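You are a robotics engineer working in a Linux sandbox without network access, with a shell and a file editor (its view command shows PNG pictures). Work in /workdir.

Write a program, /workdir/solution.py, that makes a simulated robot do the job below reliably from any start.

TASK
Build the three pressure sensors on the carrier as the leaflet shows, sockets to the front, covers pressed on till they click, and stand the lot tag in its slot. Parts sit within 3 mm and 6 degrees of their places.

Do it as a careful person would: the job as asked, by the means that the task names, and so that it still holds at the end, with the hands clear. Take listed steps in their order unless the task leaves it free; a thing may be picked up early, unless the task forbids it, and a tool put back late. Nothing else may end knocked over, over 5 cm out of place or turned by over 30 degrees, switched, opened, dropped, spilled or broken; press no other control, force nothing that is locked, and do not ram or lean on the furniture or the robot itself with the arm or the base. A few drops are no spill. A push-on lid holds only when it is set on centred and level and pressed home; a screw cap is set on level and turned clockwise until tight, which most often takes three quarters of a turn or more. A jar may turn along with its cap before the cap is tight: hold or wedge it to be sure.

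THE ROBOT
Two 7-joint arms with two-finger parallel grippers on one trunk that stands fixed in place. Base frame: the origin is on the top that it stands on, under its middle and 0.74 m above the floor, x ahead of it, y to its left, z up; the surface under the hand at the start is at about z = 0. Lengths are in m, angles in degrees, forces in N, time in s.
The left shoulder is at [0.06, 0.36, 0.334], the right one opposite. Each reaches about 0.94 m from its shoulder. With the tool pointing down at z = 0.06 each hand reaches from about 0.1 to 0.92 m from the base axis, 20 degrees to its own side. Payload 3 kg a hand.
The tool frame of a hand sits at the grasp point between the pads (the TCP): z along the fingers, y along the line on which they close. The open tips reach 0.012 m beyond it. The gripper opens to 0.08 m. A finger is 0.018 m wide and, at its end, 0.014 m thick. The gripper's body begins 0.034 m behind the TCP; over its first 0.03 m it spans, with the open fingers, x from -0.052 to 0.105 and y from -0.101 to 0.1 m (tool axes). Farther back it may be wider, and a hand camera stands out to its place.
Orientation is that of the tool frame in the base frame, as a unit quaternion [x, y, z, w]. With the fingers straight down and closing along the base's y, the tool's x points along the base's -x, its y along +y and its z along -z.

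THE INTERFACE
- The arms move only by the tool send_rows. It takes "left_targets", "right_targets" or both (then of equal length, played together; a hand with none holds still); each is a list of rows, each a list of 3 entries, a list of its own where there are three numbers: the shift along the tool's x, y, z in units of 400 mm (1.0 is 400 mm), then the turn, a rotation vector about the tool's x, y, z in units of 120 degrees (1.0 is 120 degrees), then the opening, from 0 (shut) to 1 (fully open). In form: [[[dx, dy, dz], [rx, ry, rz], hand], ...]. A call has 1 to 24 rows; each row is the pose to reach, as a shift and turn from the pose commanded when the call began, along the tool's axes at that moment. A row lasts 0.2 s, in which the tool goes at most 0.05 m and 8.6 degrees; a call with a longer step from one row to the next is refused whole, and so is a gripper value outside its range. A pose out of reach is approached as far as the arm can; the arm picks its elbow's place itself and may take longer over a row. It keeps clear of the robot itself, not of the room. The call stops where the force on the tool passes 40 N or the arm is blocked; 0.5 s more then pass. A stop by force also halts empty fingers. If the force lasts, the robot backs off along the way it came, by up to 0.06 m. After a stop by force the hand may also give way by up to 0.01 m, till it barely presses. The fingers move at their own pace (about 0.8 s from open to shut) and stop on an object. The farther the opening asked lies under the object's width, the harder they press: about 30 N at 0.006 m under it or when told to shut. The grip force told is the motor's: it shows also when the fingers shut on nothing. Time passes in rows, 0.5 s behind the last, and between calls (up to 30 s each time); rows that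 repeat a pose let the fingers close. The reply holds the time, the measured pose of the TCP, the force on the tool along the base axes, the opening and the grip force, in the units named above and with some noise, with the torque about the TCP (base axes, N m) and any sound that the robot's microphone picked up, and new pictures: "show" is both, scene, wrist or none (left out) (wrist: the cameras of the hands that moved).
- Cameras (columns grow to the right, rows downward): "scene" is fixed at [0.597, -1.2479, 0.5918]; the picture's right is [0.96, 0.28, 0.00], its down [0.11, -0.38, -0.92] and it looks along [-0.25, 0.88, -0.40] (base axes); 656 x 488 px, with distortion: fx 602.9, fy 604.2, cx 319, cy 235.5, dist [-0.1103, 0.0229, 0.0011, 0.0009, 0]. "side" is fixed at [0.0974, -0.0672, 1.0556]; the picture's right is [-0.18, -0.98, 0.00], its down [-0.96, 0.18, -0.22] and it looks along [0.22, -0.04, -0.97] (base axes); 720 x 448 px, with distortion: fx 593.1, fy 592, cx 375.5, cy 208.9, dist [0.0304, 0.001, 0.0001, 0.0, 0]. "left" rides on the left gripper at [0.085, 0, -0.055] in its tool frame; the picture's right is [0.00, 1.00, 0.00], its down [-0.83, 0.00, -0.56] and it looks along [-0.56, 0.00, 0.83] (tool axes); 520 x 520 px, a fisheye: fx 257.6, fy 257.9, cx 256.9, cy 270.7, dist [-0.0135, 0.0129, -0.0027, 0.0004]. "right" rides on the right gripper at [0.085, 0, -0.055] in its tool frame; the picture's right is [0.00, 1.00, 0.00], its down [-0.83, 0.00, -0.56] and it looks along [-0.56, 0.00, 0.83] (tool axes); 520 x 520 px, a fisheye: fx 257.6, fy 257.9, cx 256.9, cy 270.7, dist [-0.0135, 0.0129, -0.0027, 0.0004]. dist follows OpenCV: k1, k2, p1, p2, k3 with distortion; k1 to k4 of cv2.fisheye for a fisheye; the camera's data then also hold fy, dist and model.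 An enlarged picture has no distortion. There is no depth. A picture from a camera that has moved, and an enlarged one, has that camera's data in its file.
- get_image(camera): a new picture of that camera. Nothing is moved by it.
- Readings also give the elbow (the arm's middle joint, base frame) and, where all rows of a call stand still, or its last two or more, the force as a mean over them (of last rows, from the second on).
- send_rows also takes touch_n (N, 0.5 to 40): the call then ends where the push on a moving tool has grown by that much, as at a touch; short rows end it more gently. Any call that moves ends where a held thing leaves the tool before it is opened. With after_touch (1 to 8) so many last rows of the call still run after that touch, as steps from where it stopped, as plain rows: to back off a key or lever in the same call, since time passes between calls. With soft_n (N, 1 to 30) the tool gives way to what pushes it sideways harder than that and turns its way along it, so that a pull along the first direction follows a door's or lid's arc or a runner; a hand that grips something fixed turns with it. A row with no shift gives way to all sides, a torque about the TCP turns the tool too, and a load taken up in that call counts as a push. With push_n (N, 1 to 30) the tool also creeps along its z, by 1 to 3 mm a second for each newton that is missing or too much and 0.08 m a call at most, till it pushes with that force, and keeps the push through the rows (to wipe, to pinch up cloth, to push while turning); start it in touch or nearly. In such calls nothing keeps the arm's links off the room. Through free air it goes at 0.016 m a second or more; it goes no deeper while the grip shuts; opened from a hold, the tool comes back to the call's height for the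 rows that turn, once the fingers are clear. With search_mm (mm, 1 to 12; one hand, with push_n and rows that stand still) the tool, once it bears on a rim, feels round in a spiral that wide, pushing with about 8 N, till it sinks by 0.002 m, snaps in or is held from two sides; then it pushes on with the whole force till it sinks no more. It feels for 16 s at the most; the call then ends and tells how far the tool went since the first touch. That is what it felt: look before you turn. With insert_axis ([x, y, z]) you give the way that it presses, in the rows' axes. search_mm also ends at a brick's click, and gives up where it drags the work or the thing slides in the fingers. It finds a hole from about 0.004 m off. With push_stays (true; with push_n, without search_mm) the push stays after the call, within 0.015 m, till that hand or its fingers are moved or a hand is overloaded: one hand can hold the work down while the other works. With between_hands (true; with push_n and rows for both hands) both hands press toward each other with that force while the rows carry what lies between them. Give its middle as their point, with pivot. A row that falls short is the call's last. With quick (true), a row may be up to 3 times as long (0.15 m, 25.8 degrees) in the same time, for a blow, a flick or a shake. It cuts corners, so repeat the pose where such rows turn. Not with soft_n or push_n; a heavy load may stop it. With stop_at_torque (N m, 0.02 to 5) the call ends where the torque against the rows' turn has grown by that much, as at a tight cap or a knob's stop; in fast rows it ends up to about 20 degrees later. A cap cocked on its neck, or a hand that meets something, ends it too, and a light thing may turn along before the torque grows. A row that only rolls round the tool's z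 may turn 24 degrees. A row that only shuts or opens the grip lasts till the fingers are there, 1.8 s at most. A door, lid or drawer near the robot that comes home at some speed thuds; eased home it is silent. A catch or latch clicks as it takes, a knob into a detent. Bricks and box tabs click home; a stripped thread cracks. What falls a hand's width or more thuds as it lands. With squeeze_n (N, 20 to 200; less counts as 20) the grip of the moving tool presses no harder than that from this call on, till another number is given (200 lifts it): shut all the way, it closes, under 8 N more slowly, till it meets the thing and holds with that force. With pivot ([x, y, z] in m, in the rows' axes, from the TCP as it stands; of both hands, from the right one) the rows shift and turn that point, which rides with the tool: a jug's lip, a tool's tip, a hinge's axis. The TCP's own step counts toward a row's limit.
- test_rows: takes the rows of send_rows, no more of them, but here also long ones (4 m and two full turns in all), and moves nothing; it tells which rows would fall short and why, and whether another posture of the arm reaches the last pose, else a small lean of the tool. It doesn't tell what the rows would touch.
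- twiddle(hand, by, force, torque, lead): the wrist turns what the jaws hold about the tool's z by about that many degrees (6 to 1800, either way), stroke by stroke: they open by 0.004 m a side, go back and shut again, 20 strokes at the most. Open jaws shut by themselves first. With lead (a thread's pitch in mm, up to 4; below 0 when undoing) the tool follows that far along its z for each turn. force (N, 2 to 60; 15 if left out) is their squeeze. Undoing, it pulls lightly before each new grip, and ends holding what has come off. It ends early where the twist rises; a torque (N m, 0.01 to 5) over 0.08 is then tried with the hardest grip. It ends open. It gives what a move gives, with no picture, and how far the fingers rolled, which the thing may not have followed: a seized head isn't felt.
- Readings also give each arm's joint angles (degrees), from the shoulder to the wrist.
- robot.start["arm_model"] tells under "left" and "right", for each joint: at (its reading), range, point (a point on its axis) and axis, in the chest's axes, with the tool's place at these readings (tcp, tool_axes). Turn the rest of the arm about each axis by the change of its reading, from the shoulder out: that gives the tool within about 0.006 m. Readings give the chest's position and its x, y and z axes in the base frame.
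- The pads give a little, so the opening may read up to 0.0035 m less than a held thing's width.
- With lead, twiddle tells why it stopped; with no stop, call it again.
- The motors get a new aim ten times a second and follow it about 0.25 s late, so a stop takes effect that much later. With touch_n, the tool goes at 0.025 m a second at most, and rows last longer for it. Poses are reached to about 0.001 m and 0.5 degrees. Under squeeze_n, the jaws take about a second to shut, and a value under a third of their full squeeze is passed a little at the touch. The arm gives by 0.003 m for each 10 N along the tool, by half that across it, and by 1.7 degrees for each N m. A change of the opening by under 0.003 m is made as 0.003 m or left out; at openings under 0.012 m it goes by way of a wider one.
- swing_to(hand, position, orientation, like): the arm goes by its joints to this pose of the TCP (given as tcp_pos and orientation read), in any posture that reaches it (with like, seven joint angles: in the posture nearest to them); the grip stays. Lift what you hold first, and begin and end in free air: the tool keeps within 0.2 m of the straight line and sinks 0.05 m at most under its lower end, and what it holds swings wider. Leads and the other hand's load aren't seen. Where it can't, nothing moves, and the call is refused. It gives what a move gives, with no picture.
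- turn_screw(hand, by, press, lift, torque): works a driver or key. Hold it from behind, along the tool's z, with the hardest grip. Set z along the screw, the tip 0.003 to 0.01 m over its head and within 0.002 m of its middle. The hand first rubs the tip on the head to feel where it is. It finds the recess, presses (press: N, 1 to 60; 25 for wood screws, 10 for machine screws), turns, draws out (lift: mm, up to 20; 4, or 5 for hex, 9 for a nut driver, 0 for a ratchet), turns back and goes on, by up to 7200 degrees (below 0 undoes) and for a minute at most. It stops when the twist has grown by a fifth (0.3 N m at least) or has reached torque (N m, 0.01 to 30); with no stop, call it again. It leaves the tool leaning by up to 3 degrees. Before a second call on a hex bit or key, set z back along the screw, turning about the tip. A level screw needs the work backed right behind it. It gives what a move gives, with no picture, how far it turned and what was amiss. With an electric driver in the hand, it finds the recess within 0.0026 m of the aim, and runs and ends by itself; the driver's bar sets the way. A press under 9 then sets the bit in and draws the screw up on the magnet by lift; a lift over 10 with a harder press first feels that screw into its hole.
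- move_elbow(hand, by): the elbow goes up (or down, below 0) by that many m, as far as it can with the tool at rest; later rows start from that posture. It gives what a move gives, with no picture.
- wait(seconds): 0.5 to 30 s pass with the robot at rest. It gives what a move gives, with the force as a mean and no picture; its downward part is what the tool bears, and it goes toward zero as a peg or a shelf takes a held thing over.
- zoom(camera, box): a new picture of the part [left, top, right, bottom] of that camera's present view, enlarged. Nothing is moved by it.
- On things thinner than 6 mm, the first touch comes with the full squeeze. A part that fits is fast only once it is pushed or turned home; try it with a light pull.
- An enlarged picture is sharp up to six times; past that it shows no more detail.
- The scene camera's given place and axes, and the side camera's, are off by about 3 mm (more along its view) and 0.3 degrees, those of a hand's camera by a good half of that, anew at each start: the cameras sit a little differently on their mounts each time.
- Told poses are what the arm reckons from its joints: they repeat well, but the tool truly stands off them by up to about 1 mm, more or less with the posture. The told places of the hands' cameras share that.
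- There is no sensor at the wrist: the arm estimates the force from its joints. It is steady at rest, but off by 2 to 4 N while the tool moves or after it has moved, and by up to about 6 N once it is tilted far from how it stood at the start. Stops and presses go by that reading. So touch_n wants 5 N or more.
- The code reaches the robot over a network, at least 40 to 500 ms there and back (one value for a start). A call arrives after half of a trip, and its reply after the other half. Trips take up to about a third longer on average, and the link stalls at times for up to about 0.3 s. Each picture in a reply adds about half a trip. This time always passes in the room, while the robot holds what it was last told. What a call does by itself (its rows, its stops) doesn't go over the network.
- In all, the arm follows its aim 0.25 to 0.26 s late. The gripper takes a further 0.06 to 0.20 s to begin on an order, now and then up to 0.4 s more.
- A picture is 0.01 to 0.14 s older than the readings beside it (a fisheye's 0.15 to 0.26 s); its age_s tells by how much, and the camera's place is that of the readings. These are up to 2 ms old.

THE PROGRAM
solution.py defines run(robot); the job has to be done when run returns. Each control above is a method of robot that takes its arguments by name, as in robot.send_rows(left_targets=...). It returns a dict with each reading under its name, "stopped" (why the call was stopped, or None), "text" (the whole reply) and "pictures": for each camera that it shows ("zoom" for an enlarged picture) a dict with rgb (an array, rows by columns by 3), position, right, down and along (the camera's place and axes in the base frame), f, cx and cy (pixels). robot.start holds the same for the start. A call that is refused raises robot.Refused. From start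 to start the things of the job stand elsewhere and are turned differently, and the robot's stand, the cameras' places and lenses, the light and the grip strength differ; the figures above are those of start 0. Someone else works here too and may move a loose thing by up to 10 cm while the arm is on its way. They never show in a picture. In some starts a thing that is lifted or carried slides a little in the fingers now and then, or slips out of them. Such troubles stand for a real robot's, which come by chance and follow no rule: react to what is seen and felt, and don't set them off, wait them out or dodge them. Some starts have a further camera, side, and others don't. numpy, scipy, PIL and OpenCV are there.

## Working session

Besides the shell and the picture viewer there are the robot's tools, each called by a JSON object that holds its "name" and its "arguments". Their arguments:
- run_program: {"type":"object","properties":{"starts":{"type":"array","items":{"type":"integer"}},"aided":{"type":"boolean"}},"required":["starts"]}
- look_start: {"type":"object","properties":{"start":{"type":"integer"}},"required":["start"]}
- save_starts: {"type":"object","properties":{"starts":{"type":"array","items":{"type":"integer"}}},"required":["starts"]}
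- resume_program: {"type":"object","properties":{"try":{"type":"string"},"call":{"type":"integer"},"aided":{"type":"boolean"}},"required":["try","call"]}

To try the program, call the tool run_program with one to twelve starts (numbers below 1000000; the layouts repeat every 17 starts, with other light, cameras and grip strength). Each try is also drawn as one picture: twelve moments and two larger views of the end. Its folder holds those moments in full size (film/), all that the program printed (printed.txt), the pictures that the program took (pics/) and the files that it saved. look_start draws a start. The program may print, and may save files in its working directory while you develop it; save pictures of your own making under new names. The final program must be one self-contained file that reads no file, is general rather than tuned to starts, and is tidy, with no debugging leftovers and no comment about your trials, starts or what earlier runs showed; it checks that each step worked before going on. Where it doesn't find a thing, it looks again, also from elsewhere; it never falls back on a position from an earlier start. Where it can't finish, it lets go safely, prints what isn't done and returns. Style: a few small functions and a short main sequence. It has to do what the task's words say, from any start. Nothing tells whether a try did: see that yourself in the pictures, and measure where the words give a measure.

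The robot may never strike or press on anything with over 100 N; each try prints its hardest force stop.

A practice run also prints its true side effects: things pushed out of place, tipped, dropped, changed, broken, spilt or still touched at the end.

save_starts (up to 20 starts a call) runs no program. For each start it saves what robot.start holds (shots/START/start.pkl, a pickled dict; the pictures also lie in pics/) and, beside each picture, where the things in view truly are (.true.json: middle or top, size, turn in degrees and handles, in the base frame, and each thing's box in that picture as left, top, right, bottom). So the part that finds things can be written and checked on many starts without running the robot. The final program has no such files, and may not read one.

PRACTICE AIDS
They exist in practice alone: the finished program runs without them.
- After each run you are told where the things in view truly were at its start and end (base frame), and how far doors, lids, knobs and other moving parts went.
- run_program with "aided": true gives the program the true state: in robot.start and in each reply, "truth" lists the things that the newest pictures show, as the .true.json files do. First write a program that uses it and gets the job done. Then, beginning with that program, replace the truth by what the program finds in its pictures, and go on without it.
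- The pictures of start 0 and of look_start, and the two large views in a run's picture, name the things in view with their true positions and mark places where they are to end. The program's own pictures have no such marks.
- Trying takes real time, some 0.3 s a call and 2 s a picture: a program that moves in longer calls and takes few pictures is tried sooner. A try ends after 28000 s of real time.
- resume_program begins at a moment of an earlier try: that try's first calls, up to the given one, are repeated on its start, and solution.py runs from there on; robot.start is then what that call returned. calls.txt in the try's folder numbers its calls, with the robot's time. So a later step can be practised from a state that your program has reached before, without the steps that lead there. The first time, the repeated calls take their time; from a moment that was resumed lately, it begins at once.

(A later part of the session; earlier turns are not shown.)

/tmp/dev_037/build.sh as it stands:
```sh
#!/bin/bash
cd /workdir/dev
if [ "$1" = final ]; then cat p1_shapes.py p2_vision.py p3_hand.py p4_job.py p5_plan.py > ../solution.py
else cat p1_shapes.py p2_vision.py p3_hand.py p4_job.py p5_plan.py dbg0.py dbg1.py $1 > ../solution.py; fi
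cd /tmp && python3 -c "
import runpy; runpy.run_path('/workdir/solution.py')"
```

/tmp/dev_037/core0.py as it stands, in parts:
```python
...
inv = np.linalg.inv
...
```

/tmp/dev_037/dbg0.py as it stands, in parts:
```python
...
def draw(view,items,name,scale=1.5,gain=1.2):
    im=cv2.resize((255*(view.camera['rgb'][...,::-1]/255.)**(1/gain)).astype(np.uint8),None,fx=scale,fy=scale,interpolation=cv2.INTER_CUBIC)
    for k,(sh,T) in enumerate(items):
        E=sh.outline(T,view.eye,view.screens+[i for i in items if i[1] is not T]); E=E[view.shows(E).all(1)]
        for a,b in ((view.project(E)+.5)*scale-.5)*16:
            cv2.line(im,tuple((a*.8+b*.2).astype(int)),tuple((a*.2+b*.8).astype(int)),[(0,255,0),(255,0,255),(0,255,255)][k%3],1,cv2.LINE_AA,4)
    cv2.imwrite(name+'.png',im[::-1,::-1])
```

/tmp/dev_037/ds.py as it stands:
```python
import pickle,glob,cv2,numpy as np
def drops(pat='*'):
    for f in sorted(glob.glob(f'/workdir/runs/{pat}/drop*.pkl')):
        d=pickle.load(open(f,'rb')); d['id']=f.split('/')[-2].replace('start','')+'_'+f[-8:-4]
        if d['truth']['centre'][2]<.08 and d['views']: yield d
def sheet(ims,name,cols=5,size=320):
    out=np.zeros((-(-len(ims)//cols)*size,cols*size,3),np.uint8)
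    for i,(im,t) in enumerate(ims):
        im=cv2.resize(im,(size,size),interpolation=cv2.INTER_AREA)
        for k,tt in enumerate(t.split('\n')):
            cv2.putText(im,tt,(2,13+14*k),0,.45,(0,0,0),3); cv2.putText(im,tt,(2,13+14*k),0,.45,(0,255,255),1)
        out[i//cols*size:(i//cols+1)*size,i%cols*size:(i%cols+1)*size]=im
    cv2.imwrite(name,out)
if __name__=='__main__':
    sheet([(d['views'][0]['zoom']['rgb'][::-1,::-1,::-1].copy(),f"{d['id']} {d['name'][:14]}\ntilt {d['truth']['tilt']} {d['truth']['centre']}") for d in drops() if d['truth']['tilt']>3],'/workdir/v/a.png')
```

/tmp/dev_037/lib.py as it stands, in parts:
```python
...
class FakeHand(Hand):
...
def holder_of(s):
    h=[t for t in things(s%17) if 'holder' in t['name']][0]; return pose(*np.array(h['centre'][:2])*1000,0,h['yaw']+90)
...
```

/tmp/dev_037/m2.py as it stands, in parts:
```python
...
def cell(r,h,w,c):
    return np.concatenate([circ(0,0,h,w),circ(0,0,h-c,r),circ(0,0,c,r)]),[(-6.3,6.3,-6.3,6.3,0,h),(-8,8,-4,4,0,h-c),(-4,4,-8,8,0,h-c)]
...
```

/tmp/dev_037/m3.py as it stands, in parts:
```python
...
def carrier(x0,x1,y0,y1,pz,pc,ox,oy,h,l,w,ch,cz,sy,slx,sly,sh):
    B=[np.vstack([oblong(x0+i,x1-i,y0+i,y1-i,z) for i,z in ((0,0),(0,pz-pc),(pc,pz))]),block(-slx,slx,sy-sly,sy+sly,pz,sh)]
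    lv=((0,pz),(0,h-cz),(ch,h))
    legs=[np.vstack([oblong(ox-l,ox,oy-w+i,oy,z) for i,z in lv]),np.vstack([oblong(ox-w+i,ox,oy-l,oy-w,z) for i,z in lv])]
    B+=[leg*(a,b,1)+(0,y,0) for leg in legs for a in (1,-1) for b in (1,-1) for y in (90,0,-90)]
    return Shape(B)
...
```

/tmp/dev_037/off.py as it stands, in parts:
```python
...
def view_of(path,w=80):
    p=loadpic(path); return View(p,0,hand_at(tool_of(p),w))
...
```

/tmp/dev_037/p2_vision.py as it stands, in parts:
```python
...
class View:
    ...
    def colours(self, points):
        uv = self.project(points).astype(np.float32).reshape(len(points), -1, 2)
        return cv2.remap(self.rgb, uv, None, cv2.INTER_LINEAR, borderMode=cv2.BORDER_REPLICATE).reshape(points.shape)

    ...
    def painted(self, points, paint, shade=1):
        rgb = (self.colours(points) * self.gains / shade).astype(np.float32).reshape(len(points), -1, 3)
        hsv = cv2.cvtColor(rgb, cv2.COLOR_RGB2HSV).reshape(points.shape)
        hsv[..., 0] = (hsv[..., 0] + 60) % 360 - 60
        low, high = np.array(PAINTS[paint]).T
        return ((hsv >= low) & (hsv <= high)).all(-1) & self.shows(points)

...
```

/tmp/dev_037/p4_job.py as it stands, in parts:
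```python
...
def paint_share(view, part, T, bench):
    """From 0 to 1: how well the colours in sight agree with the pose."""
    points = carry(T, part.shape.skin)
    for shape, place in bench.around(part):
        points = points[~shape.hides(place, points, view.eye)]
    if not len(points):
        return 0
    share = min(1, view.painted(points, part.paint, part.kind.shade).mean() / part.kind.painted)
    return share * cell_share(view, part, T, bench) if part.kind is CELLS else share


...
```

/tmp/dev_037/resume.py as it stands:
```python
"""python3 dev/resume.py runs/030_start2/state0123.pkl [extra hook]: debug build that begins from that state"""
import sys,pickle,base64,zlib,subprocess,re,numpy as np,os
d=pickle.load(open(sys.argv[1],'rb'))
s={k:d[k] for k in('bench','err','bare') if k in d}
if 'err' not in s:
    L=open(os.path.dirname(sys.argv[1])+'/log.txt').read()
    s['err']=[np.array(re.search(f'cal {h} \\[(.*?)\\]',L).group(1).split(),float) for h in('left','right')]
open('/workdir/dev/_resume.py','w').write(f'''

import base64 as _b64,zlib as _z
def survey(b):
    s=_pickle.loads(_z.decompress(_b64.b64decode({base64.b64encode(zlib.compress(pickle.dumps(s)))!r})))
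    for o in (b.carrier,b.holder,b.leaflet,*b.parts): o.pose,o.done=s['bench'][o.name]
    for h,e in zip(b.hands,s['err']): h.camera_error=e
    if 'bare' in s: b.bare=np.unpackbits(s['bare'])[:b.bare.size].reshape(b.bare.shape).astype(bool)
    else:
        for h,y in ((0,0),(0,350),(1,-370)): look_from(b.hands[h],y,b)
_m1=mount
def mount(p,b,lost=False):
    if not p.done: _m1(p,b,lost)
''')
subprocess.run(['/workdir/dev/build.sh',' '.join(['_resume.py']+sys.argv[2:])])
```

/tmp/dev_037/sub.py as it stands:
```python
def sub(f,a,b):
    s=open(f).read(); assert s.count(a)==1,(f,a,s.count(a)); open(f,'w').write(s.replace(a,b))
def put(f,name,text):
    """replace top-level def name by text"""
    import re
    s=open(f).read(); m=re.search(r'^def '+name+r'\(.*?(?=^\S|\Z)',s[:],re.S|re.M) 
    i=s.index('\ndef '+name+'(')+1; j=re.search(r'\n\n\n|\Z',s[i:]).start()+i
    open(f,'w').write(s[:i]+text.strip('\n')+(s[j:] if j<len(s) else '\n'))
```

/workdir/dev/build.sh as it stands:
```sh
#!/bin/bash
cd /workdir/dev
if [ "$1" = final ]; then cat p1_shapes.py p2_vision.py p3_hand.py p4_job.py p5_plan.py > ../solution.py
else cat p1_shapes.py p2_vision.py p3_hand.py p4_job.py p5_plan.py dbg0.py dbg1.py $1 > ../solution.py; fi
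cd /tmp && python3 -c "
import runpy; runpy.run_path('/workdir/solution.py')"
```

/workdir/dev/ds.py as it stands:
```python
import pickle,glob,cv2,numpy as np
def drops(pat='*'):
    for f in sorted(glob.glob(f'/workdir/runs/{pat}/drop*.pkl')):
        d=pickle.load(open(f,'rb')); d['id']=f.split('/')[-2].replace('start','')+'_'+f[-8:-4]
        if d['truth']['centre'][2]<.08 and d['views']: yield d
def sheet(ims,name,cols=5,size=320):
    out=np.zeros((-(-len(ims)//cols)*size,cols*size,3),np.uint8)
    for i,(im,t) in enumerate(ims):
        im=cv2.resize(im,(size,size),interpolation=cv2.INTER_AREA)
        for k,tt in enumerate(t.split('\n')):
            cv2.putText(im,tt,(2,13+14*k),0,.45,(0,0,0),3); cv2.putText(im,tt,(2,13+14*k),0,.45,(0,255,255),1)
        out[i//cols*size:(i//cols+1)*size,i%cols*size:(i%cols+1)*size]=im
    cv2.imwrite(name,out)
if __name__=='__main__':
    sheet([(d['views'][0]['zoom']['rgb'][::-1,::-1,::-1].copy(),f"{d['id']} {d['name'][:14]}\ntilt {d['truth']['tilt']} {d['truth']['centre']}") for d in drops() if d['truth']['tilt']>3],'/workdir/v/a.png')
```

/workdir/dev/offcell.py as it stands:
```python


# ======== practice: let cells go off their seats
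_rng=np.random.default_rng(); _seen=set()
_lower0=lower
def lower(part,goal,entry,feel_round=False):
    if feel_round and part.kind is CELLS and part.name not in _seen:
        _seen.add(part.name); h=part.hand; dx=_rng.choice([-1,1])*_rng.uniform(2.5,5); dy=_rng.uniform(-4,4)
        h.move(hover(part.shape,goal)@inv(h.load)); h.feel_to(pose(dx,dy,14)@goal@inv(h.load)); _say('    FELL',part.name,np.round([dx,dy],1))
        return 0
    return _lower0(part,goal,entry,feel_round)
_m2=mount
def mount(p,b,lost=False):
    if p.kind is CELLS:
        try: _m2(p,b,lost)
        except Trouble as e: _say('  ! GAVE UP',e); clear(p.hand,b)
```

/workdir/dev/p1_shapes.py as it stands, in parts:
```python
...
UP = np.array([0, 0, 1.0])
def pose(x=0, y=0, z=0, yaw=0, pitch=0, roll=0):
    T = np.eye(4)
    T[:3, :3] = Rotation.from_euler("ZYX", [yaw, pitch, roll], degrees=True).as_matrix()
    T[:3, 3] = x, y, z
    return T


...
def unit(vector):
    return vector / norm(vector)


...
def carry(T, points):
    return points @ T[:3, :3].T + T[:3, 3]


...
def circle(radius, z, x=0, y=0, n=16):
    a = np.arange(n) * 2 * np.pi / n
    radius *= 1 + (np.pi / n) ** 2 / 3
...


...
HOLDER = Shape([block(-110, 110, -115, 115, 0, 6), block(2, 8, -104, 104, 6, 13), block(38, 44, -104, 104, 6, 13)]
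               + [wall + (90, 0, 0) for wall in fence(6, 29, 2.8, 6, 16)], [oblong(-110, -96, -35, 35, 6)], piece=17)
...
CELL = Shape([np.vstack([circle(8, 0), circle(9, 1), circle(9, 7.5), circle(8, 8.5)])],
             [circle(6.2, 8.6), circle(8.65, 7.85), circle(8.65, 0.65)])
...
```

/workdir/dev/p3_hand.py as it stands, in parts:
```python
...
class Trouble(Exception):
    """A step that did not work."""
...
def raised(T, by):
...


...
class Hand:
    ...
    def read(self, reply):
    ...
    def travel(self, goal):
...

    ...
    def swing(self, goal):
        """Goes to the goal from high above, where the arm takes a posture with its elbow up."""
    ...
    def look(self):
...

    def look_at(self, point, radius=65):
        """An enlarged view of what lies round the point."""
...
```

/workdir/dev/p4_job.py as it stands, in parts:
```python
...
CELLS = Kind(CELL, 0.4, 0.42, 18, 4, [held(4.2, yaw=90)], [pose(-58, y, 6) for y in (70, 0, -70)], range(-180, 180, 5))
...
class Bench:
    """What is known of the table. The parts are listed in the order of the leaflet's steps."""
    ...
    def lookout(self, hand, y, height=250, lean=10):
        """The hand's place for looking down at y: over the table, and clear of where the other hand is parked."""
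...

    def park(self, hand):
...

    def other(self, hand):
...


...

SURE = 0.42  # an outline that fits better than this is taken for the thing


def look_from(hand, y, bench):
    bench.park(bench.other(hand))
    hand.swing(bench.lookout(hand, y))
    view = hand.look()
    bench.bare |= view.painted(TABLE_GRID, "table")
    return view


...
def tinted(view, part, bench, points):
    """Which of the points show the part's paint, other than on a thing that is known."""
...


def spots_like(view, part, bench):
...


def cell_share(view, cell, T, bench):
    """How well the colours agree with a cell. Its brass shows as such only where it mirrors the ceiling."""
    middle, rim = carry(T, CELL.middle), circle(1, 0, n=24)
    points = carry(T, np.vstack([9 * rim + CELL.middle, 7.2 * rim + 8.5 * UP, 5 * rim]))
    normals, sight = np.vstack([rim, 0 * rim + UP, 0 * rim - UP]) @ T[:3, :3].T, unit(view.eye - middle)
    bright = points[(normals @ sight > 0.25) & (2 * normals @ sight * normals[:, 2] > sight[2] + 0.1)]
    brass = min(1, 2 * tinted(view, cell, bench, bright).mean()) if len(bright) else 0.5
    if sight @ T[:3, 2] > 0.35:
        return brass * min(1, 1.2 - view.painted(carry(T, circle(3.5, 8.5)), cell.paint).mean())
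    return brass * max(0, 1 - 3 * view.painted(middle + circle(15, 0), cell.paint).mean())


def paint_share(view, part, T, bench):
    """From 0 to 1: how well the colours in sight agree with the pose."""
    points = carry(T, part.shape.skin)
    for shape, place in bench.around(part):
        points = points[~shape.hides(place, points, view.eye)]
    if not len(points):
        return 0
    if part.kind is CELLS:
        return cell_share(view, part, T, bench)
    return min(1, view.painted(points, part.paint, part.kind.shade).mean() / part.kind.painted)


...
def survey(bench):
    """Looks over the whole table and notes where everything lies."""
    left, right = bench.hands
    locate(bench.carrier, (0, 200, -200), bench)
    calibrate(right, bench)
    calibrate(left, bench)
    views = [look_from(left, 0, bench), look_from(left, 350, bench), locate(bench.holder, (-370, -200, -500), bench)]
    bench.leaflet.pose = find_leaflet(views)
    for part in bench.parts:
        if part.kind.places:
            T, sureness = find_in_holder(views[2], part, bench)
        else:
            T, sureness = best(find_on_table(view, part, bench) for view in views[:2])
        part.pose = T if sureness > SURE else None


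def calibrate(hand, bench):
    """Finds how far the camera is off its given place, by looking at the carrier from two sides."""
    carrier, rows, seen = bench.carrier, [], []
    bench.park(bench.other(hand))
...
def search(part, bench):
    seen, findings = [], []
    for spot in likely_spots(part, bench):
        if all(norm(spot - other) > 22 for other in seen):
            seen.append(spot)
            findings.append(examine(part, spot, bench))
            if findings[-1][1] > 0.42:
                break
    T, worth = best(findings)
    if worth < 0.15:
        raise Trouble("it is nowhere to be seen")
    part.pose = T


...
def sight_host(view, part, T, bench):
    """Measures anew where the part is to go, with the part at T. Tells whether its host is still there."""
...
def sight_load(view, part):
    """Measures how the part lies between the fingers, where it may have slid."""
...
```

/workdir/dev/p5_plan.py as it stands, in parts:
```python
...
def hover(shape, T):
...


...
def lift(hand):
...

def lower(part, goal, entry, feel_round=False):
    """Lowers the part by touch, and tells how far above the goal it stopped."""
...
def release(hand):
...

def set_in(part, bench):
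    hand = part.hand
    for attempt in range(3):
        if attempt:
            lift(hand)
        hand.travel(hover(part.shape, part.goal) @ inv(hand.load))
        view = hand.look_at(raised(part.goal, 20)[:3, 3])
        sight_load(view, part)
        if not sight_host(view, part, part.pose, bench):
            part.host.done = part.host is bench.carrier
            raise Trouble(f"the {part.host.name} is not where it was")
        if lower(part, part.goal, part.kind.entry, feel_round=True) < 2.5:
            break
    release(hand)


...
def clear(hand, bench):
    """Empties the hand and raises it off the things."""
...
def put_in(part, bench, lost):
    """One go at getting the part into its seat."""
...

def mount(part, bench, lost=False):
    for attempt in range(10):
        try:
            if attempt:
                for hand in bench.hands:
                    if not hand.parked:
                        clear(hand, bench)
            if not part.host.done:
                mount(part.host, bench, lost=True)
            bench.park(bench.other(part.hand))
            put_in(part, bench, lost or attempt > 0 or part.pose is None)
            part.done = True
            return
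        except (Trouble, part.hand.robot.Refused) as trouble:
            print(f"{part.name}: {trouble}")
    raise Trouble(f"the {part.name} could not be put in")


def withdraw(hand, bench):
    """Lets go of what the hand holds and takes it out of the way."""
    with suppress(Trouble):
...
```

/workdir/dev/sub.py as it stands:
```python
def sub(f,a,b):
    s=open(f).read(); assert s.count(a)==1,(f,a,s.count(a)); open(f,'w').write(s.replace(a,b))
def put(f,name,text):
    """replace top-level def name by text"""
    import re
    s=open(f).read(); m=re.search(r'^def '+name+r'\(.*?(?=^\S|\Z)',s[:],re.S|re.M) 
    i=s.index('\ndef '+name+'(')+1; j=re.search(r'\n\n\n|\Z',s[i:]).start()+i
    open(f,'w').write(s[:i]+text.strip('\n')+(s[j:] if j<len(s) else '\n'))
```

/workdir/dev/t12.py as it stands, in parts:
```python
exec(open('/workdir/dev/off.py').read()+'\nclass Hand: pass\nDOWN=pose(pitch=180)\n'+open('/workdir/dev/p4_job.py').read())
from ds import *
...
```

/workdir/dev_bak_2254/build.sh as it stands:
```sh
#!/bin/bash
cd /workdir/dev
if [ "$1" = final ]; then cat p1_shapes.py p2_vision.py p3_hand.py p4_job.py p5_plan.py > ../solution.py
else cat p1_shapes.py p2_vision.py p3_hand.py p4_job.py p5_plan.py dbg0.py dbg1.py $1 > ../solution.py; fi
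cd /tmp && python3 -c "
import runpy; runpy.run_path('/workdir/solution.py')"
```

```bash
cd /workdir; python3 dev/rep.py 039 | cut -c1-1100; sed -n '/FELL cell of the black/,$p' runs/039_start14/log.txt | head -60 | grep -v " host \[" | cut -c1-200
```

```text
== 039_start14 t 6382s elbow max|y| [ -52 -451  626] c955 min z [ -14 -107  526] c36
  
  c17 FELL cell white . 
  c36 FELL cell black [c41 put_in it is not in its seat] r90/90:0.36 r90/0:0.02 r0/0:1.06 O2 H17.8 H17.5 H17.7 [c129 put_in it is not in its seat] r1/0:0.2 r1/0:0.21 r90/0:0.04 r2/0:0.0 r90/0:0.0 r90/0:0.03 r90/0:0.0 r2/0:0.0 r90/0:0.01 r8/0:0.0 r145/0:0.0 r55/90:0.0 r0/0:0.21 r91/90:0.0 r108/90:0.05 H16.5 H17.1 H17.2 [c315 put_in it is not in its seat] r102/90:0.08 r90/90:0.12 r90/59:0.03 r63/59:0.03 r109/90:0.0 r2/0:0.0 r109/90:0.0 r90/90:0.0 r2/0:0.0 r105/0:0.0 r90/90:0.0 r90/90:0.0 r90/90:0.14 r0/90:0.0 r90/90:0.0 r122/90:0.0 [c469 search it is nowhere to be seen] r90/90:0.1 r90/59:0.02 r2/0:0.0 r37/90:0.01 r65/59:0.03 r91/90:0.0 r152/59:0.13 r104/0:0.0 r3/0:0.0 r2/0:0.0 r121/90:0.0 r90/90:0.01 r90/90:0.0 r16/90:0.0 r119/90:0.0 [c614 search it is nowhere to be seen] r90/90:0.09 r90/59:0.04 r72/90:0.0 r1/0:0.0 r108/90:0.0 r90/59:0.02 r90/90:0.0 r2/0:0.0 r90/0:0.01 r90/90:0.0 r90/90:0.0 r90/90:0.02 r90/90:0.0 r101/90:0.08 [c751 search it is nowhere to be seen] r90/90:0.08 r90/59:0.02 r2/0:0.0 r42/90:0.0 r67/59:0.02 r90/90:0.01 r1/0:0.0 r2/0:0.0 r90/0:0.01 r0/90:0.0 r0/90:0.0 r90/90
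  cpu 2728 wall 6117
274s c36     FELL cell of the black housing [-3.5  3.8]
278s c41  NOT SEATED cell of the black housing [-3.4  3.9 13.8 -0.3 -0.3 -0.1] 0.33 | est-true [-1.1  6.7  8.5] yaw -63.0 tilt 90
278s c41   ! put_in it is not in its seat
285s c48  NOT SEATED cell of the black housing [-3.2  3.8 13.8 -0.2 -0.3 -0.1] 0.33 | est-true [-1.1  6.7  8.5] yaw -63.0 tilt 90
304s c61  recog cell of the black housing [280.  92.   9.] [281.3  98.3  20.7  27.3   0.   90. ] tilt 90 M 0.36 | est-true [ 0.3  1.5 -0.3] yaw -63.0 tilt 90
330s c69  recog cell of the black housing [620. 184.   9.] [565.5 165.5  55.3 -20.3  -0.  -90. ] tilt 90 M 0.02 | est-true [281.9 -15.5  39.3] yaw -41.0 tilt 0
344s c77  recog cell of the black housing [ 320. -320.    9.] [ 319.8 -324.7    6.6   -0.    -0.     0. ] tilt 0 M 1.06 | est-true [0.8 1.3 0.9] yaw -4.0 tilt 0
344s c78  grip cell of the black housing right OTHER land 2 tool [ 318 -325   22   10    0   20] w 18 38.23131885315053
368s c81  sight cell of the black housing [ 319.2 -325.3    6.6    0.    -0.     0. ] 0.79 | est-true [0.2 0.7 0.9] yaw -4.0 tilt 0
376s c85  took cell of the black housing w 16.1 [  7.3   0.  -13.7 -10.4 -19.8   3.7]
388s c91  lower  0.3 [ 0.2  0.1  0.3 -0.2  0.1 -0.1] tool [418 -80  16   0   0  20] tilt 0 F [-0.9 -0.9  2.2] True
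391s c94  grip cell of the black housing right direct tool [420 -80  16  90   0   0] w 18 38
397s c97  sight cell of the black housing [420.3 -79.2   0.  -10.    0.    0. ] 0.56 | est-true [0.3 0.8 0.3] yaw -14.0 tilt 0
404s c101  took cell of the black housing w 16.1 [ -0.2   0.  -16.4 -90.    0.2   0.1]
409s c105  load [  0.3   0.2 -15.9 -90.    0.2   1. ] 0.76 w 16.1 | est-true [-0.2  1.   0.4] yaw -14.0 tilt 0
431s c108  lower HIGH 17.8 [ 0.2 -0.4 17.8 -0.  -0.   0.4] tool [286  95  45  90   0   1] tilt 0 F [ 3.6 -1.   7.4] False
434s c113  load [  0.5   0.2 -15.6 -90.    0.2   1. ] 0.78 w 16.1 | est-true [ 0.1  1.6 -0.1] yaw -15.0 tilt 3
456s c116  lower HIGH 17.5 [ 2.5  2.  17.5  0.4 -0.   0.5] tool [287  97  45  90   0   0] tilt 0 F [-0.5  1.8  6.5] False
460s c121  load [  0.9   0.1 -15.1 -90.    0.2   1.3] 0.8 w 16.1 | est-true [-0.4  1.4  0.1] yaw -15.0 tilt 3
482s c124  lower HIGH 17.7 [-0.9  0.7 17.7  0.4 -0.1  0.3] tool [284  96  44  90   0   1] tilt 0 F [-0.3 -2.6  8.3] False
486s c129  NOT SEATED cell of the black housing [-1.8 -0.3 17.7  0.4 -0.1  0.3] 0.41 | est-true [ 0.5  1.4 -0.4] yaw -15.0 tilt 0
486s c129   ! put_in it is not in its seat
493s c135  NOT SEATED cell of the black housing [-1.8 -0.3 17.6  0.4 -0.1  0.3] 0.4 | est-true [ 0.5  1.4 -0.4] yaw -15.0 tilt 0
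512s c148  recog cell of the black housing [280.  96.   9.] [283.4  95.8  29.1  -0.    0.8  -0.2] tilt 1 M 0.2 | est-true [ 0.5  0.8 -0.6] yaw -15.0 tilt 0
535s c156  recog cell of the black housing [308. 108.   9.] [283.8  96.1  29.3  -0.   -0.9   0.2] tilt 1 M 0.21 | est-true [ 0.8  1.  -0.5] yaw -15.0 tilt 0
559s c164  recog cell of the black housing [620. 184.   9.] [569.3 172.7  56.3 -24.1  -0.   90. ] tilt 90 M 0.04 | est-true [282.6 -16.1  40.3] yaw -41.0 tilt 0
573s c172  recog cell of the black housing [284. 180.   9.] [285.3 186.5  12.3  -0.   -0.3   1.9] tilt 2 M 0.0 | est-true [0.3 1.4 0.5] yaw -41.0 tilt 0
592s c180  recog cell of the black housing [ 404. -240.    9.] [ 402.2 -257.5   58.5   73.6    0.    90. ] tilt 90 M 0.0 | est-true [ 123.3 -353.7   24.5] yaw -15.0 tilt 0
617s c188  recog cell of the black housing [576. 180.   9.] [565.9 165.2  55.8 -22.   -0.  -90. ] tilt 90 M 0.03 | est-true [282.5 -15.8  39.8] yaw -41.0 tilt 0
634s c196  recog cell of the black housing [ 472. -266.   27.] [ 463.5 -258.4   64.5   65.8   -0.   -90. ] tilt 90 M 0.0 | est-true [ 176.6 -351.7   30.5] yaw -15.0 tilt 0
664s c209  recog cell of the black housing [312. 160.   9.] [285.2 186.6  12.8  -0.   -0.1   1.9] tilt 2 M 0.0 | est-true [0.2 1.5 1.1] yaw -41.0 tilt 0
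681s c217  recog cell of the black housing [616. 236.   9.] [567.9 183.5  54.7  -1.3   0.   90. ] tilt 90 M 0.01 | est-true [282.8  -5.7  38.7] yaw -41.0 tilt 0
695s c225  recog cell of the black housing [288. 208.   9.] [285.2 186.2   9.1  -0.1  -0.9   7.5] tilt 8 M 0.0 | est-true [ 0.2  0.6 -2.7] yaw -41.0 tilt 0
712s c233  recog cell of the black housing [ 432. -284.    9.] [ 418.6 -260.    40.8    3.8   34.5 -173.3] tilt 145 M 0.0 | est-true [ 133.2 -354.7    3.3] yaw -15.0 tilt 0
735s c241  recog cell of the black housing [ 376. -272.    9.] [ 390.1 -269.     6.8  -15.3  -52.2   19.1] tilt 55 M 0.0 | est-true [ 103.7 -364.5  -11.8] yaw -30.0 tilt 90
767s c254  recog cell of the black housing [288. 120.   9.] [283.6  96.1  29.1   0.    0.    0. ] tilt 0 M 0.21 | est-true [ 0.6  1.1 -0.6] yaw -15.0 tilt 0
791s c262  recog cell of the black housing [ 484. -288.    9.] [ 486.3 -276.7    9.3   13.9   -0.2   90.9] tilt 91 M 0.0 | est-true [ 204.3 -375.8  -11.8] yaw -30.0 tilt 90
810s c270  recog cell of the black housing [ 380. -320.    9.] [ 381.3 -322.    10.9   38.1   66.1 -139.4] tilt 108 M 0.05 | est-true [  94.3 -416.7  -11.4] yaw -30.0 tilt 90
837s c279  NOT SEATED cell of the black housing [-1.9 -0.7 17.3  0.1  0.1  0.1] 0.33 | est-true [ 0.6  1.1 -0.6] yaw -15.0 tilt 0
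837s c280  grip cell of the black housing right direct tool [284  96  45  90   0   0] w 18 25
842s c283  sight cell of the black housing [283.4  96.5  29.1   0.    0.    0. ] 0.63 | est-true [ 0.4  1.5 -0.6] yaw -15.0 tilt 0
848s c287  took cell of the black housing w 16.1 [ -0.1   0.  -16.7 -90.2   0.2  -0. ]
850s c291  load [  0.1   0.4 -16.5 -90.1   0.2   1.7] 0.73 w 16.1 | est-true [0.2 1.6 0.3] yaw -15.0 tilt 0
872s c294  lower HIGH 16.5 [ 2.3 -1.1 16.5  0.1 -0.   0.4] tool [288  96  45  90   0   1] tilt 0 F [-0.3  1.9  6.7] False
876s c299  load [  0.7   0.3 -15.9 -90.1   0.2   3.3] 0.71 w 16.1 | est-true [ 0.1  2.2 -1. ] yaw -15.0 tilt 1
898s c302  lower HIGH 17.1 [ 1.8 -0.  17.1  0.1 -0.3  0.1] tool [286  96  45  90  -1   3] tilt 0 F [3.5 0.  9.9] False
902s c307  load [  1.    0.2 -15.5 -90.1   0.2   4.3] 0.72 w 16.1 | est-true [-0.6  2.6 -1.1] yaw -15.0 tilt 3
924s c310  lower HIGH 17.2 [-1.   1.7 17.2  0.2  0.2  0.1] tool [284  98  44  90   0   4] tilt 0 F [ 1.9 -1.2  9.6] False
```

```bash
cd /workdir; grep -h "MISSING" runs/0[23]*/log.txt | wc -l; grep "MISSING" runs/0[23]*/log.txt | cut -c1-120; cat dev/t16.py; ls runs/038_start14/pics | head -20
```

```text
14
runs/032_start2/log.txt:223s c17  survey blue housing MISSING 
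runs/032_start2/log.txt:223s c17  survey black housing MISSING 
runs/032_start2/log.txt:223s c17  survey white housing MISSING 
runs/032_start2/log.txt:223s c17  survey cell of the white housing MISSING 
runs/032_start2/log.txt:223s c17  survey cell of the black housing MISSING 
runs/032_start2/log.txt:223s c17  survey cell of the blue housing MISSING 
runs/032_start2/log.txt:223s c17  survey red board MISSING 
runs/032_start2/log.txt:223s c17  survey green board MISSING 
runs/032_start2/log.txt:223s c17  survey yellow board MISSING 
runs/032_start2/log.txt:223s c17  survey white cover MISSING 
runs/032_start2/log.txt:223s c17  survey black cover MISSING 
runs/032_start2/log.txt:223s c17  survey blue cover MISSING 
runs/032_start2/log.txt:223s c17  survey lot tag MISSING 
runs/038_start14/log.txt:83s c44  survey cell of the blue housing MISSING 
exec(open('/workdir/dev/lib.py').read())
V=[]; Q=[]
def look_from(hand,y,bench): return V[{-370:0,350:1,0:2}[y]]
def calibrate(*a): pass
_h=hunt
def hunt(view,shape,*a,**k):
    r=_h(view,shape,*a,**k)
    if shape in(CARRIER,HOLDER): Q.append(round(float(r[1]),2))
    return r
_f=find_in_holder; _g=find_on_table; S={}
def find_in_holder(v,p,b): r=_f(v,p,b); S[p.name]=r[1]; return r
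def find_on_table(v,p,b): r=_g(v,p,b); S[p.name]=max(S.get(p.name,0),r[1]); return r
def case(d):
    s=int(d.split('start')[1]); V[:]=[view_of(f) for f in sorted(glob.glob(d+'/pics/*.png')) if '000_' not in f][:3]; Q.clear(); S.clear()
    b=Bench(FakeHand('left'),FakeHand('right')); t0=time.time(); out=d[14:]+': '
    try: survey(b)
    except KeyError: return out+f'FAIL {Q}'
    out+=f'{Q} {(ypr(b.holder.pose)-ypr(holder_of(s)))[[0,1,3]].round()} min {min(S,key=S.get)} {min(S.values()):.2f} {time.time()-t0:.0f}s '
    tr=things(s%17)
    for p in b.parts:
        k='cell' if p.kind is CELLS else p.name.split()[-1]
        c=[t for t in tr if t['name'].endswith(k) and (k in('cell','tag') or t['name'].startswith(p.paint))]
        if p.pose is None: out+=f'MISSING {p.name}; '; continue
        e=min((centre(p.shape,p.pose)-np.array(t['centre'])*1000 for t in c),key=norm)
        if norm(e)>6 or abs(e[2])>2: out+=f'OFF {p.name} {e.round()}; '
    for p in b.parts:
        if p.pose is None: continue
        g=choose_grip(p,b)
        if not g: out+=f'NOGRIP {p.name}; '
        elif not g[0].direct: out+=f'{p.name[:4]}{Rotation.from_matrix((p.pose@g[0].tool@DOWN)[:3,:3]).as_euler("ZXY",degrees=True).round()[::2].astype(int)} '
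        elif g[1]-g[0].width<19: out+=f'{p.name} +{g[1]-g[0].width:.0f}; '
        p.pose=p.goal; p.done=True
    return out+f'{time.time()-t0:.0f}s'
if __name__=='__main__':
    for r in pmap(case,sorted(glob.glob('/workdir/runs/02[14567]_start*'))): print(r)
000_left.json
000_left.png
000_right.json
000_right.png
000_scene.json
000_scene.png
000_side.json
000_side.png
009_left.json
009_left.png
017_right.json
017_right.png
021_right.json
021_right.png
029_left.json
029_left.png
033_left.json
033_left.png
039_left.json
039_left.png
```

```bash
cd /workdir; head -20 runs/038_start14/log.txt | cut -c1-200; cat > /tmp/t.py <<'E'
exec(open('/workdir/dev/lib.py').read())
f=sorted(glob.glob('/workdir/runs/038_start14/pics/04*_right.png'))[0]; print(f); v=view_of(f)
b=Bench(FakeHand('left'),FakeHand('right')); b.holder.pose=holder_of(14); b.carrier.pose=pose(285,95,0)
p=b.parts[3]
for pl in CELLS.places:
    T=b.holder.pose@pl; print(paint_share(v,p,T,b), v.painted(carry(T,circle(3.5,8.5)),'brass').mean(), v.painted(carry(T,circle(7.2,8.5)),'brass').mean(),(v.colours(carry(T,circle(3.5,8.5)))*v.gains).mean(0),(v.colours(carry(T,circle(7.2,8.5)))*v.gains).mean(0))
im=draw(v,[(HOLDER,b.holder.pose)],3); cv2.imwrite('/workdir/v/a.png',im[500:1400,300:1300])
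E
rm -f v/a.png; python3 /tmp/t.py
```

```text
36s c17 cal right [-1.4 -0.4  3.1] [285.   95.9   0.   -0.1   0.    0.1]
56s c26 cal left [ 0.4 -0.4  2. ] [285.6  95.8   0.   -0.1   0.1   0.1]
83s c44 carrier [285.6  95.8   0.   -0.1   0.1   0.1] holder [ 382.4 -259.6    0.    -3.9    0.     0. ] leaflet [531.  121.5  -0.4  -5.3   0.    0. ]
83s c44  survey blue housing [267.4 341.7  -0.    2.6  -0.   -0. ] | est-true [ 0.5  0.4 -0. ] yaw 3.0 tilt 0
83s c44  survey black housing [149.5 490.7  -0.    9.1  -0.   -0. ] | est-true [ 0.6  0.6 -0. ] yaw 9.0 tilt 0
83s c44  survey white housing [203.2 413.9  -0.    5.8  -0.   -0. ] | est-true [ 1.3  1.2 -0. ] yaw 6.0 tilt 0
83s c44  survey cell of the white housing [ 329.3 -185.8    6.1   -3.9    0.     0. ] | est-true [0.3 0.2 0.3] yaw -4.0 tilt 0
83s c44  survey cell of the black housing [ 324.5 -255.6    6.    -3.9    0.     0. ] | est-true [0.5 0.4 0.3] yaw -4.0 tilt 0
83s c44  survey cell of the blue housing MISSING 
83s c44  survey red board [ 400.2 -335.    13.    -3.9    0.     0. ] | est-true [ 0.2  1.  -0.2] yaw -4.0 tilt 0
83s c44  survey green board [ 410.4 -187.4   13.    -3.9    0.     0. ] | est-true [ 0.4  0.6 -0.1] yaw -4.0 tilt 0
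83s c44  survey yellow board [ 405.3 -261.2   13.    -3.9    0.     0. ] | est-true [ 0.3  0.8 -0.2] yaw -4.0 tilt 0
83s c44  survey white cover [516.1 441.   -0.    3.   -0.   -0. ] | est-true [ 1.1  1.  -0. ] yaw 3.0 tilt 0
83s c44  survey black cover [438.8 297.6   0.   -4.   -0.   -0. ] | est-true [0.8 0.6 0. ] yaw -4.0 tilt 0
83s c44  survey blue cover [362.1 460.7   0.   27.7  -0.    0. ] | est-true [1.1 0.7 0. ] yaw 28.0 tilt 0
83s c44  survey lot tag [ 472.2 -265.8    5.9   -3.9    0.     0. ] | est-true [ 0.2  0.2 -0.1] yaw -4.0 tilt 0
103s c48  grip blue housing left direct tool [288 343  25   3   0  35] w 48 68
108s c51  sight blue housing [267.7 341.9  -0.2   2.6  -0.   -0. ] 0.77 | est-true [ 0.7  0.6 -0.2] yaw 3.0 tilt 0
116s c55  took blue housing w 48.1 [ -2.7   0.  -32.4  -0.2 -35.2  -0. ]
121s c59  load [ -3.1   0.5 -32.4   1.  -35.2  -0.7] 0.98 w 48.1 | est-true [ 0.7  0.8 -0.3] yaw 1.0 tilt 0Traceback (most recent call last):
  File "/tmp/t.py", line 2, in <module>
    f=sorted(glob.glob('/workdir/runs/038_start14/pics/04*_right.png'))[0]; print(f); v=view_of(f)
      ~~~~~~~~~~~~~~~~~~~~~~~~~~~~~~~~~~~~~~~~~~~~~~~~~~~~~~~~~~~~~~~~~^^^
IndexError: list index out of range
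```

View /workdir/v/a.png

```text
The path /workdir/v/a.png does not exist. Please provide a valid path.
```

```bash
cd /workdir; ls runs/038_start14/pics | sed -n 18,26p; sed -i "s#f=sorted(glob.glob('/workdir/runs/038_start14/pics/04\*_right.png'))\[0\]#f=sorted(glob.glob('/workdir/runs/038_start14/pics/*_right.png'))[3]#" /tmp/t.py; python3 /tmp/t.py
```

```text
033_left.png
039_left.json
039_left.png
045_left.json
045_left.png
055_right.json
055_right.png
064_left.json
064_left.png
/workdir/runs/038_start14/pics/055_right.png
0.8333333333333334 0.0 0.4375 [185.42 184.27 180.87] [137.18 129.83 114.03]
0.8333333333333334 0.0 0.4375 [199.08 199.75 200.09] [142.08 133.83 118.26]
0.25 0.0 0.0625 [209.12 211.26 214.28] [141.42 134.4  120.17]
```

View /workdir/v/a.png

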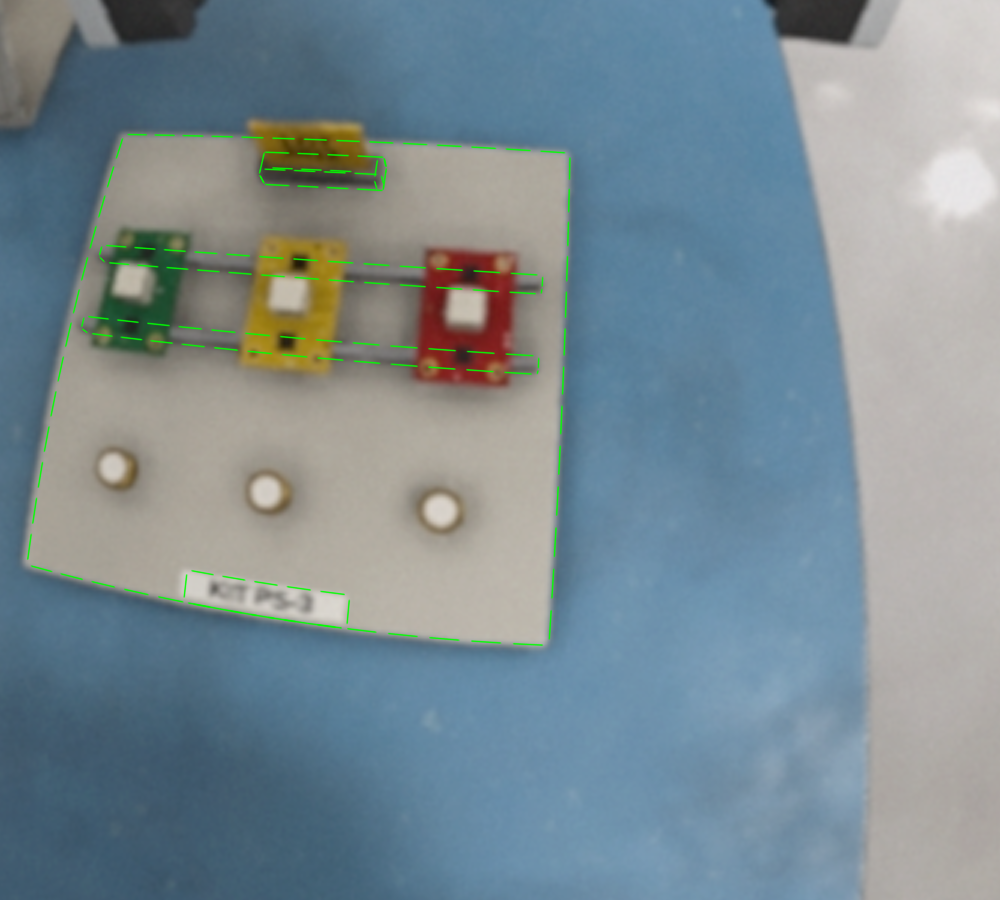

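```bash
cd /workdir; cat > /tmp/e.py <<'E'
import sys; sys.path.insert(0,'/workdir/dev')
from sub import *
f='/workdir/dev/p4_job.py'
put(f,'cell_share','''
def cell_share(view, cell, T, share, bench):
    """How well the colours agree with a cell. On the table, its brass shows as such only where it mirrors the ceiling."""
    middle, rim = carry(T, CELL.middle), circle(1, 0, n=24)
    points = carry(T, np.vstack([9 * rim + CELL.middle, 7.6 * rim + 8.5 * UP, 5 * rim]))
    normals, sight = np.vstack([rim, 0 * rim + UP, 0 * rim - UP]) @ T[:3, :3].T, unit(view.eye - middle)
    bright = points[(normals @ sight > 0.25) & (2 * normals @ sight * normals[:, 2] > sight[2] + 0.1)]
    share = max(share, min(1, 2 * tinted(view, cell, bench, bright).mean()) if len(bright) else 0.5)
    if sight @ T[:3, 2] > 0.35:
        return share * min(1, 1.2 - view.painted(carry(T, circle(3.5, 8.5)), cell.paint).mean())
    return share * max(0, 1 - 3 * view.painted(middle + circle(15, 0), cell.paint).mean())
''')
sub(f,'''    if part.kind is CELLS:
        return cell_share(view, part, T, bench)
    return min(1, view.painted(points, part.paint, part.kind.shade).mean() / part.kind.painted)''','''    share = min(1, view.painted(points, part.paint, part.kind.shade).mean() / part.kind.painted)
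    return cell_share(view, part, T, share, bench) if part.kind is CELLS else share''')
sub(f,'if findings[-1][1] > 0.42:','if findings[-1][1] > (0.2 if part.kind is CELLS else 0.42):')
sub(f,'raise Trouble("it is nowhere to be seen")','raise Trouble(UNSEEN)')
sub(f,'''is taken for the thing
''','''is taken for the thing
UNSEEN = "it is nowhere to be seen"
''')
sub(f,'''        part.pose = T if sureness > SURE else None
''','''        part.pose = T if sureness > SURE else None
    for part in bench.parts:
        if part.pose is None:
            with suppress(Trouble):
                search(part, bench)
''')
sub(f,'''        hand.swing(bench.lookout(hand, y))
        spots = list(spots_like(hand.look(), part, bench))''','''        spots = list(spots_like(look_from(hand, y, bench), part, bench))''')
f='/workdir/dev/p5_plan.py'
put(f,'set_in','''
def set_in(part, bench):
    hand = part.hand
    for _ in range(3):
        hand.travel(hover(part.shape, part.goal) @ inv(hand.load))
        view = hand.look_at(raised(part.goal, 20)[:3, 3])
        sight_load(view, part)
        if not sight_host(view, part, part.pose, bench):
            part.host.done = part.host is bench.carrier
            raise Trouble(f"the {part.host.name} is not where it was")
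        if lower(part, part.goal, part.kind.entry, feel_round=True) < 2.5:
            return release(hand)
        lift(hand)
    raise Trouble("it does not go into its seat")
''')
put(f,'mount','''
def mount(part, bench, lost=False):
    """Gets the part into its seat, and begins anew after each thing that goes wrong."""
    troubles = []
    while len(troubles) < 10 and troubles.count(UNSEEN) < 3:
        try:
            for hand in bench.hands:
                if troubles and not hand.parked:
                    clear(hand, bench)
            if not part.host.done:
                mount(part.host, bench, lost=True)
            bench.park(bench.other(part.hand))
            put_in(part, bench, lost or bool(troubles) or part.pose is None)
            part.done = True
            return
        except (Trouble, part.hand.robot.Refused) as trouble:
            troubles.append(str(trouble))
            print(f"{part.name}: {trouble}")
    raise Trouble(f"the {part.name} could not be put in")
''')
E
python3 /tmp/e.py; python3 /tmp/t.py; grep -h "lower HIGH" runs/0[23]*/log.txt | grep -v "17\.\|16\." | cut -c1-140 | tail -30
```

```text
/workdir/runs/038_start14/pics/055_right.png
0.9166666666666666 0.0 0.4375 [185.42 184.27 180.87] [137.18 129.83 114.03]
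0.96875 0.0 0.4375 [199.08 199.75 200.09] [142.08 133.83 118.26]
0.34375 0.0 0.0625 [209.12 211.26 214.28] [141.42 134.4  120.17]
252s c136  lower HIGH 5.3 [0.5 1.2 5.2 0.3 0.2 0.1] tool [286  88  33  90   0   0] tilt 0 F [ 1.1 -1.   0.2] True
581s c332  lower HIGH 26.3 [ 4.8  1.6 26.2 -0.2  0.3 -1.2] tool [281  87  53   0  -1 -24] tilt 0 F [ 0.4 -1.3 -1.9] True
501s c337  lower HIGH 3.4 [ 0.  -0.1  3.4  0.   0.  -0.1] tool [ 428 -460   23    0    0   30] tilt 0 F [-1.8 -1.4  0.6] True
400s c234  lower HIGH 5.8 [-5.8  0.  -0.4  0.2  0.1  0. ] tool [412 500  68   0   0  80] tilt 90 F [-2.8  0.6 -1.4] True
```

```bash
cd /workdir; cat > /tmp/e.py <<'E'
import sys; sys.path.insert(0,'/workdir/dev')
from sub import *
f='/workdir/dev/p4_job.py'
sub(f,'part.pose = T if sureness > SURE else None','part.pose = T if sureness > (0.25 if part.kind is CELLS else SURE) else None')
f='/workdir/dev/offcell.py'
sub(f,"dx=_rng.choice([-1,1])*_rng.uniform(2.5,5); dy=_rng.uniform(-4,4)","dx,dy,dz=_offs.pop(0)")
sub(f,"pose(dx,dy,14)","pose(dx,dy,dz)")
sub(f,"_seen=set()","_seen=set(); _offs=[(4.2,0,4.5),(0,-4.5,9),(-3.5,3.8,14)]")
E
python3 /tmp/e.py; s=$(ls runs/038_start9/state* | sed -n 4p); echo $s; ls runs/038_start9/state* | head -7;  grep -n "cell of the white" runs/038_start9/log.txt | sed -n 2p | cut -c1-80
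```

```text
runs/038_start9/state0131.pkl
runs/038_start9/state0047.pkl
runs/038_start9/state0067.pkl
runs/038_start9/state0078.pkl
runs/038_start9/state0131.pkl
runs/038_start9/state0154.pkl
runs/038_start9/state0167.pkl
runs/038_start9/state0200.pkl
51:270s c155  grip cell of the white housing right OTHER land 3 tool [ 281 -269 
```

```bash
cd /workdir; python3 dev/resume.py runs/038_start9/state0154.pkl offcell.py; echo ok
```

```text
ok
```

{"name": "resume_program", "arguments": {"try": "038_start9", "call": 154, "aided": true}}

```text
start 9: the program ran to its end; ended at 1189 s after 409 calls; force stops 4, the hardest at 46 N; side effects: none; picture: runs/040_start9/film.png
truly, at the start (base frame, m): lot tag middle [0.391, -0.391, 0.027], turned -113.0 degrees; white sensor housing middle [0.199, 0.295, 0.014], turned -78.0 degrees; pressure cell middle [0.282, -0.269, 0.01], turned -113.0 degrees; red sensor board middle [0.3, -0.433, 0.02], turned -113.0 degrees; black sensor housing middle [0.223, 0.427, 0.014], turned -97.0 degrees; pressure cell middle [0.254, -0.334, 0.01], turned -113.0 degrees; green sensor board middle [0.358, -0.297, 0.02], turned -113.0 degrees; blue sensor housing middle [0.253, 0.221, 0.014], turned -90.0 degrees; pressure cell middle [0.227, -0.398, 0.01], turned -113.0 degrees; yellow sensor board middle [0.329, -0.365, 0.02], turned -113.0 degrees; white sensor cover middle [0.5, 0.32, 0.005], turned -96.0 degrees; black sensor cover middle [0.423, 0.131, 0.005], turned -94.0 degrees; blue sensor cover middle [0.382, 0.358, 0.005], turned -53.0 degrees; leaflet middle [0.636, 0.012, 0.133], turned -92.0 degrees; sensor parts holder middle [0.308, -0.356, 0.008], turned -113.0 degrees
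truly, at the end (base frame, m): lot tag middle [0.391, -0.391, 0.027], turned -113.0 degrees; white sensor housing middle [0.278, 0.085, 0.022], turned -90.0 degrees; pressure cell middle [0.284, 0.085, 0.016], turned -103.0 degrees; red sensor board middle [0.3, -0.433, 0.02], turned -113.0 degrees; black sensor housing middle [0.278, -0.005, 0.022], turned -90.0 degrees; pressure cell middle [0.285, -0.005, 0.016], turned -128.0 degrees; green sensor board middle [0.358, -0.297, 0.02], turned -113.0 degrees; blue sensor housing middle [0.278, -0.094, 0.022], turned -90.0 degrees; pressure cell middle [0.284, -0.097, 0.021], turned -140.0 degrees; yellow sensor board middle [0.329, -0.365, 0.02], turned -113.0 degrees; white sensor cover middle [0.5, 0.32, 0.005], turned -96.0 degrees; black sensor cover middle [0.423, 0.131, 0.005], turned -94.0 degrees; blue sensor cover middle [0.382, 0.358, 0.005], turned -53.0 degrees; sensor parts holder middle [0.308, -0.356, 0.008], turned -113.0 degrees
cell of the white housing: it is not in its seat
cell of the white housing: there was no room to grip it
cell of the blue housing: it is not in its seat
cell of the blue housing: there was no room to grip it
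cell of the blue housing: there was no room to grip it
cell of the blue housing: there was no room to grip it
cell of the blue housing: there was no room to grip it
cell of the blue housing: there was no room to grip it
cell of the blue housing: there was no room to grip it
cell of the blue housing: there was no room to grip it
cell of the blue housing: there was no room to grip it
cell of the blue housing: there was no room to grip it
```

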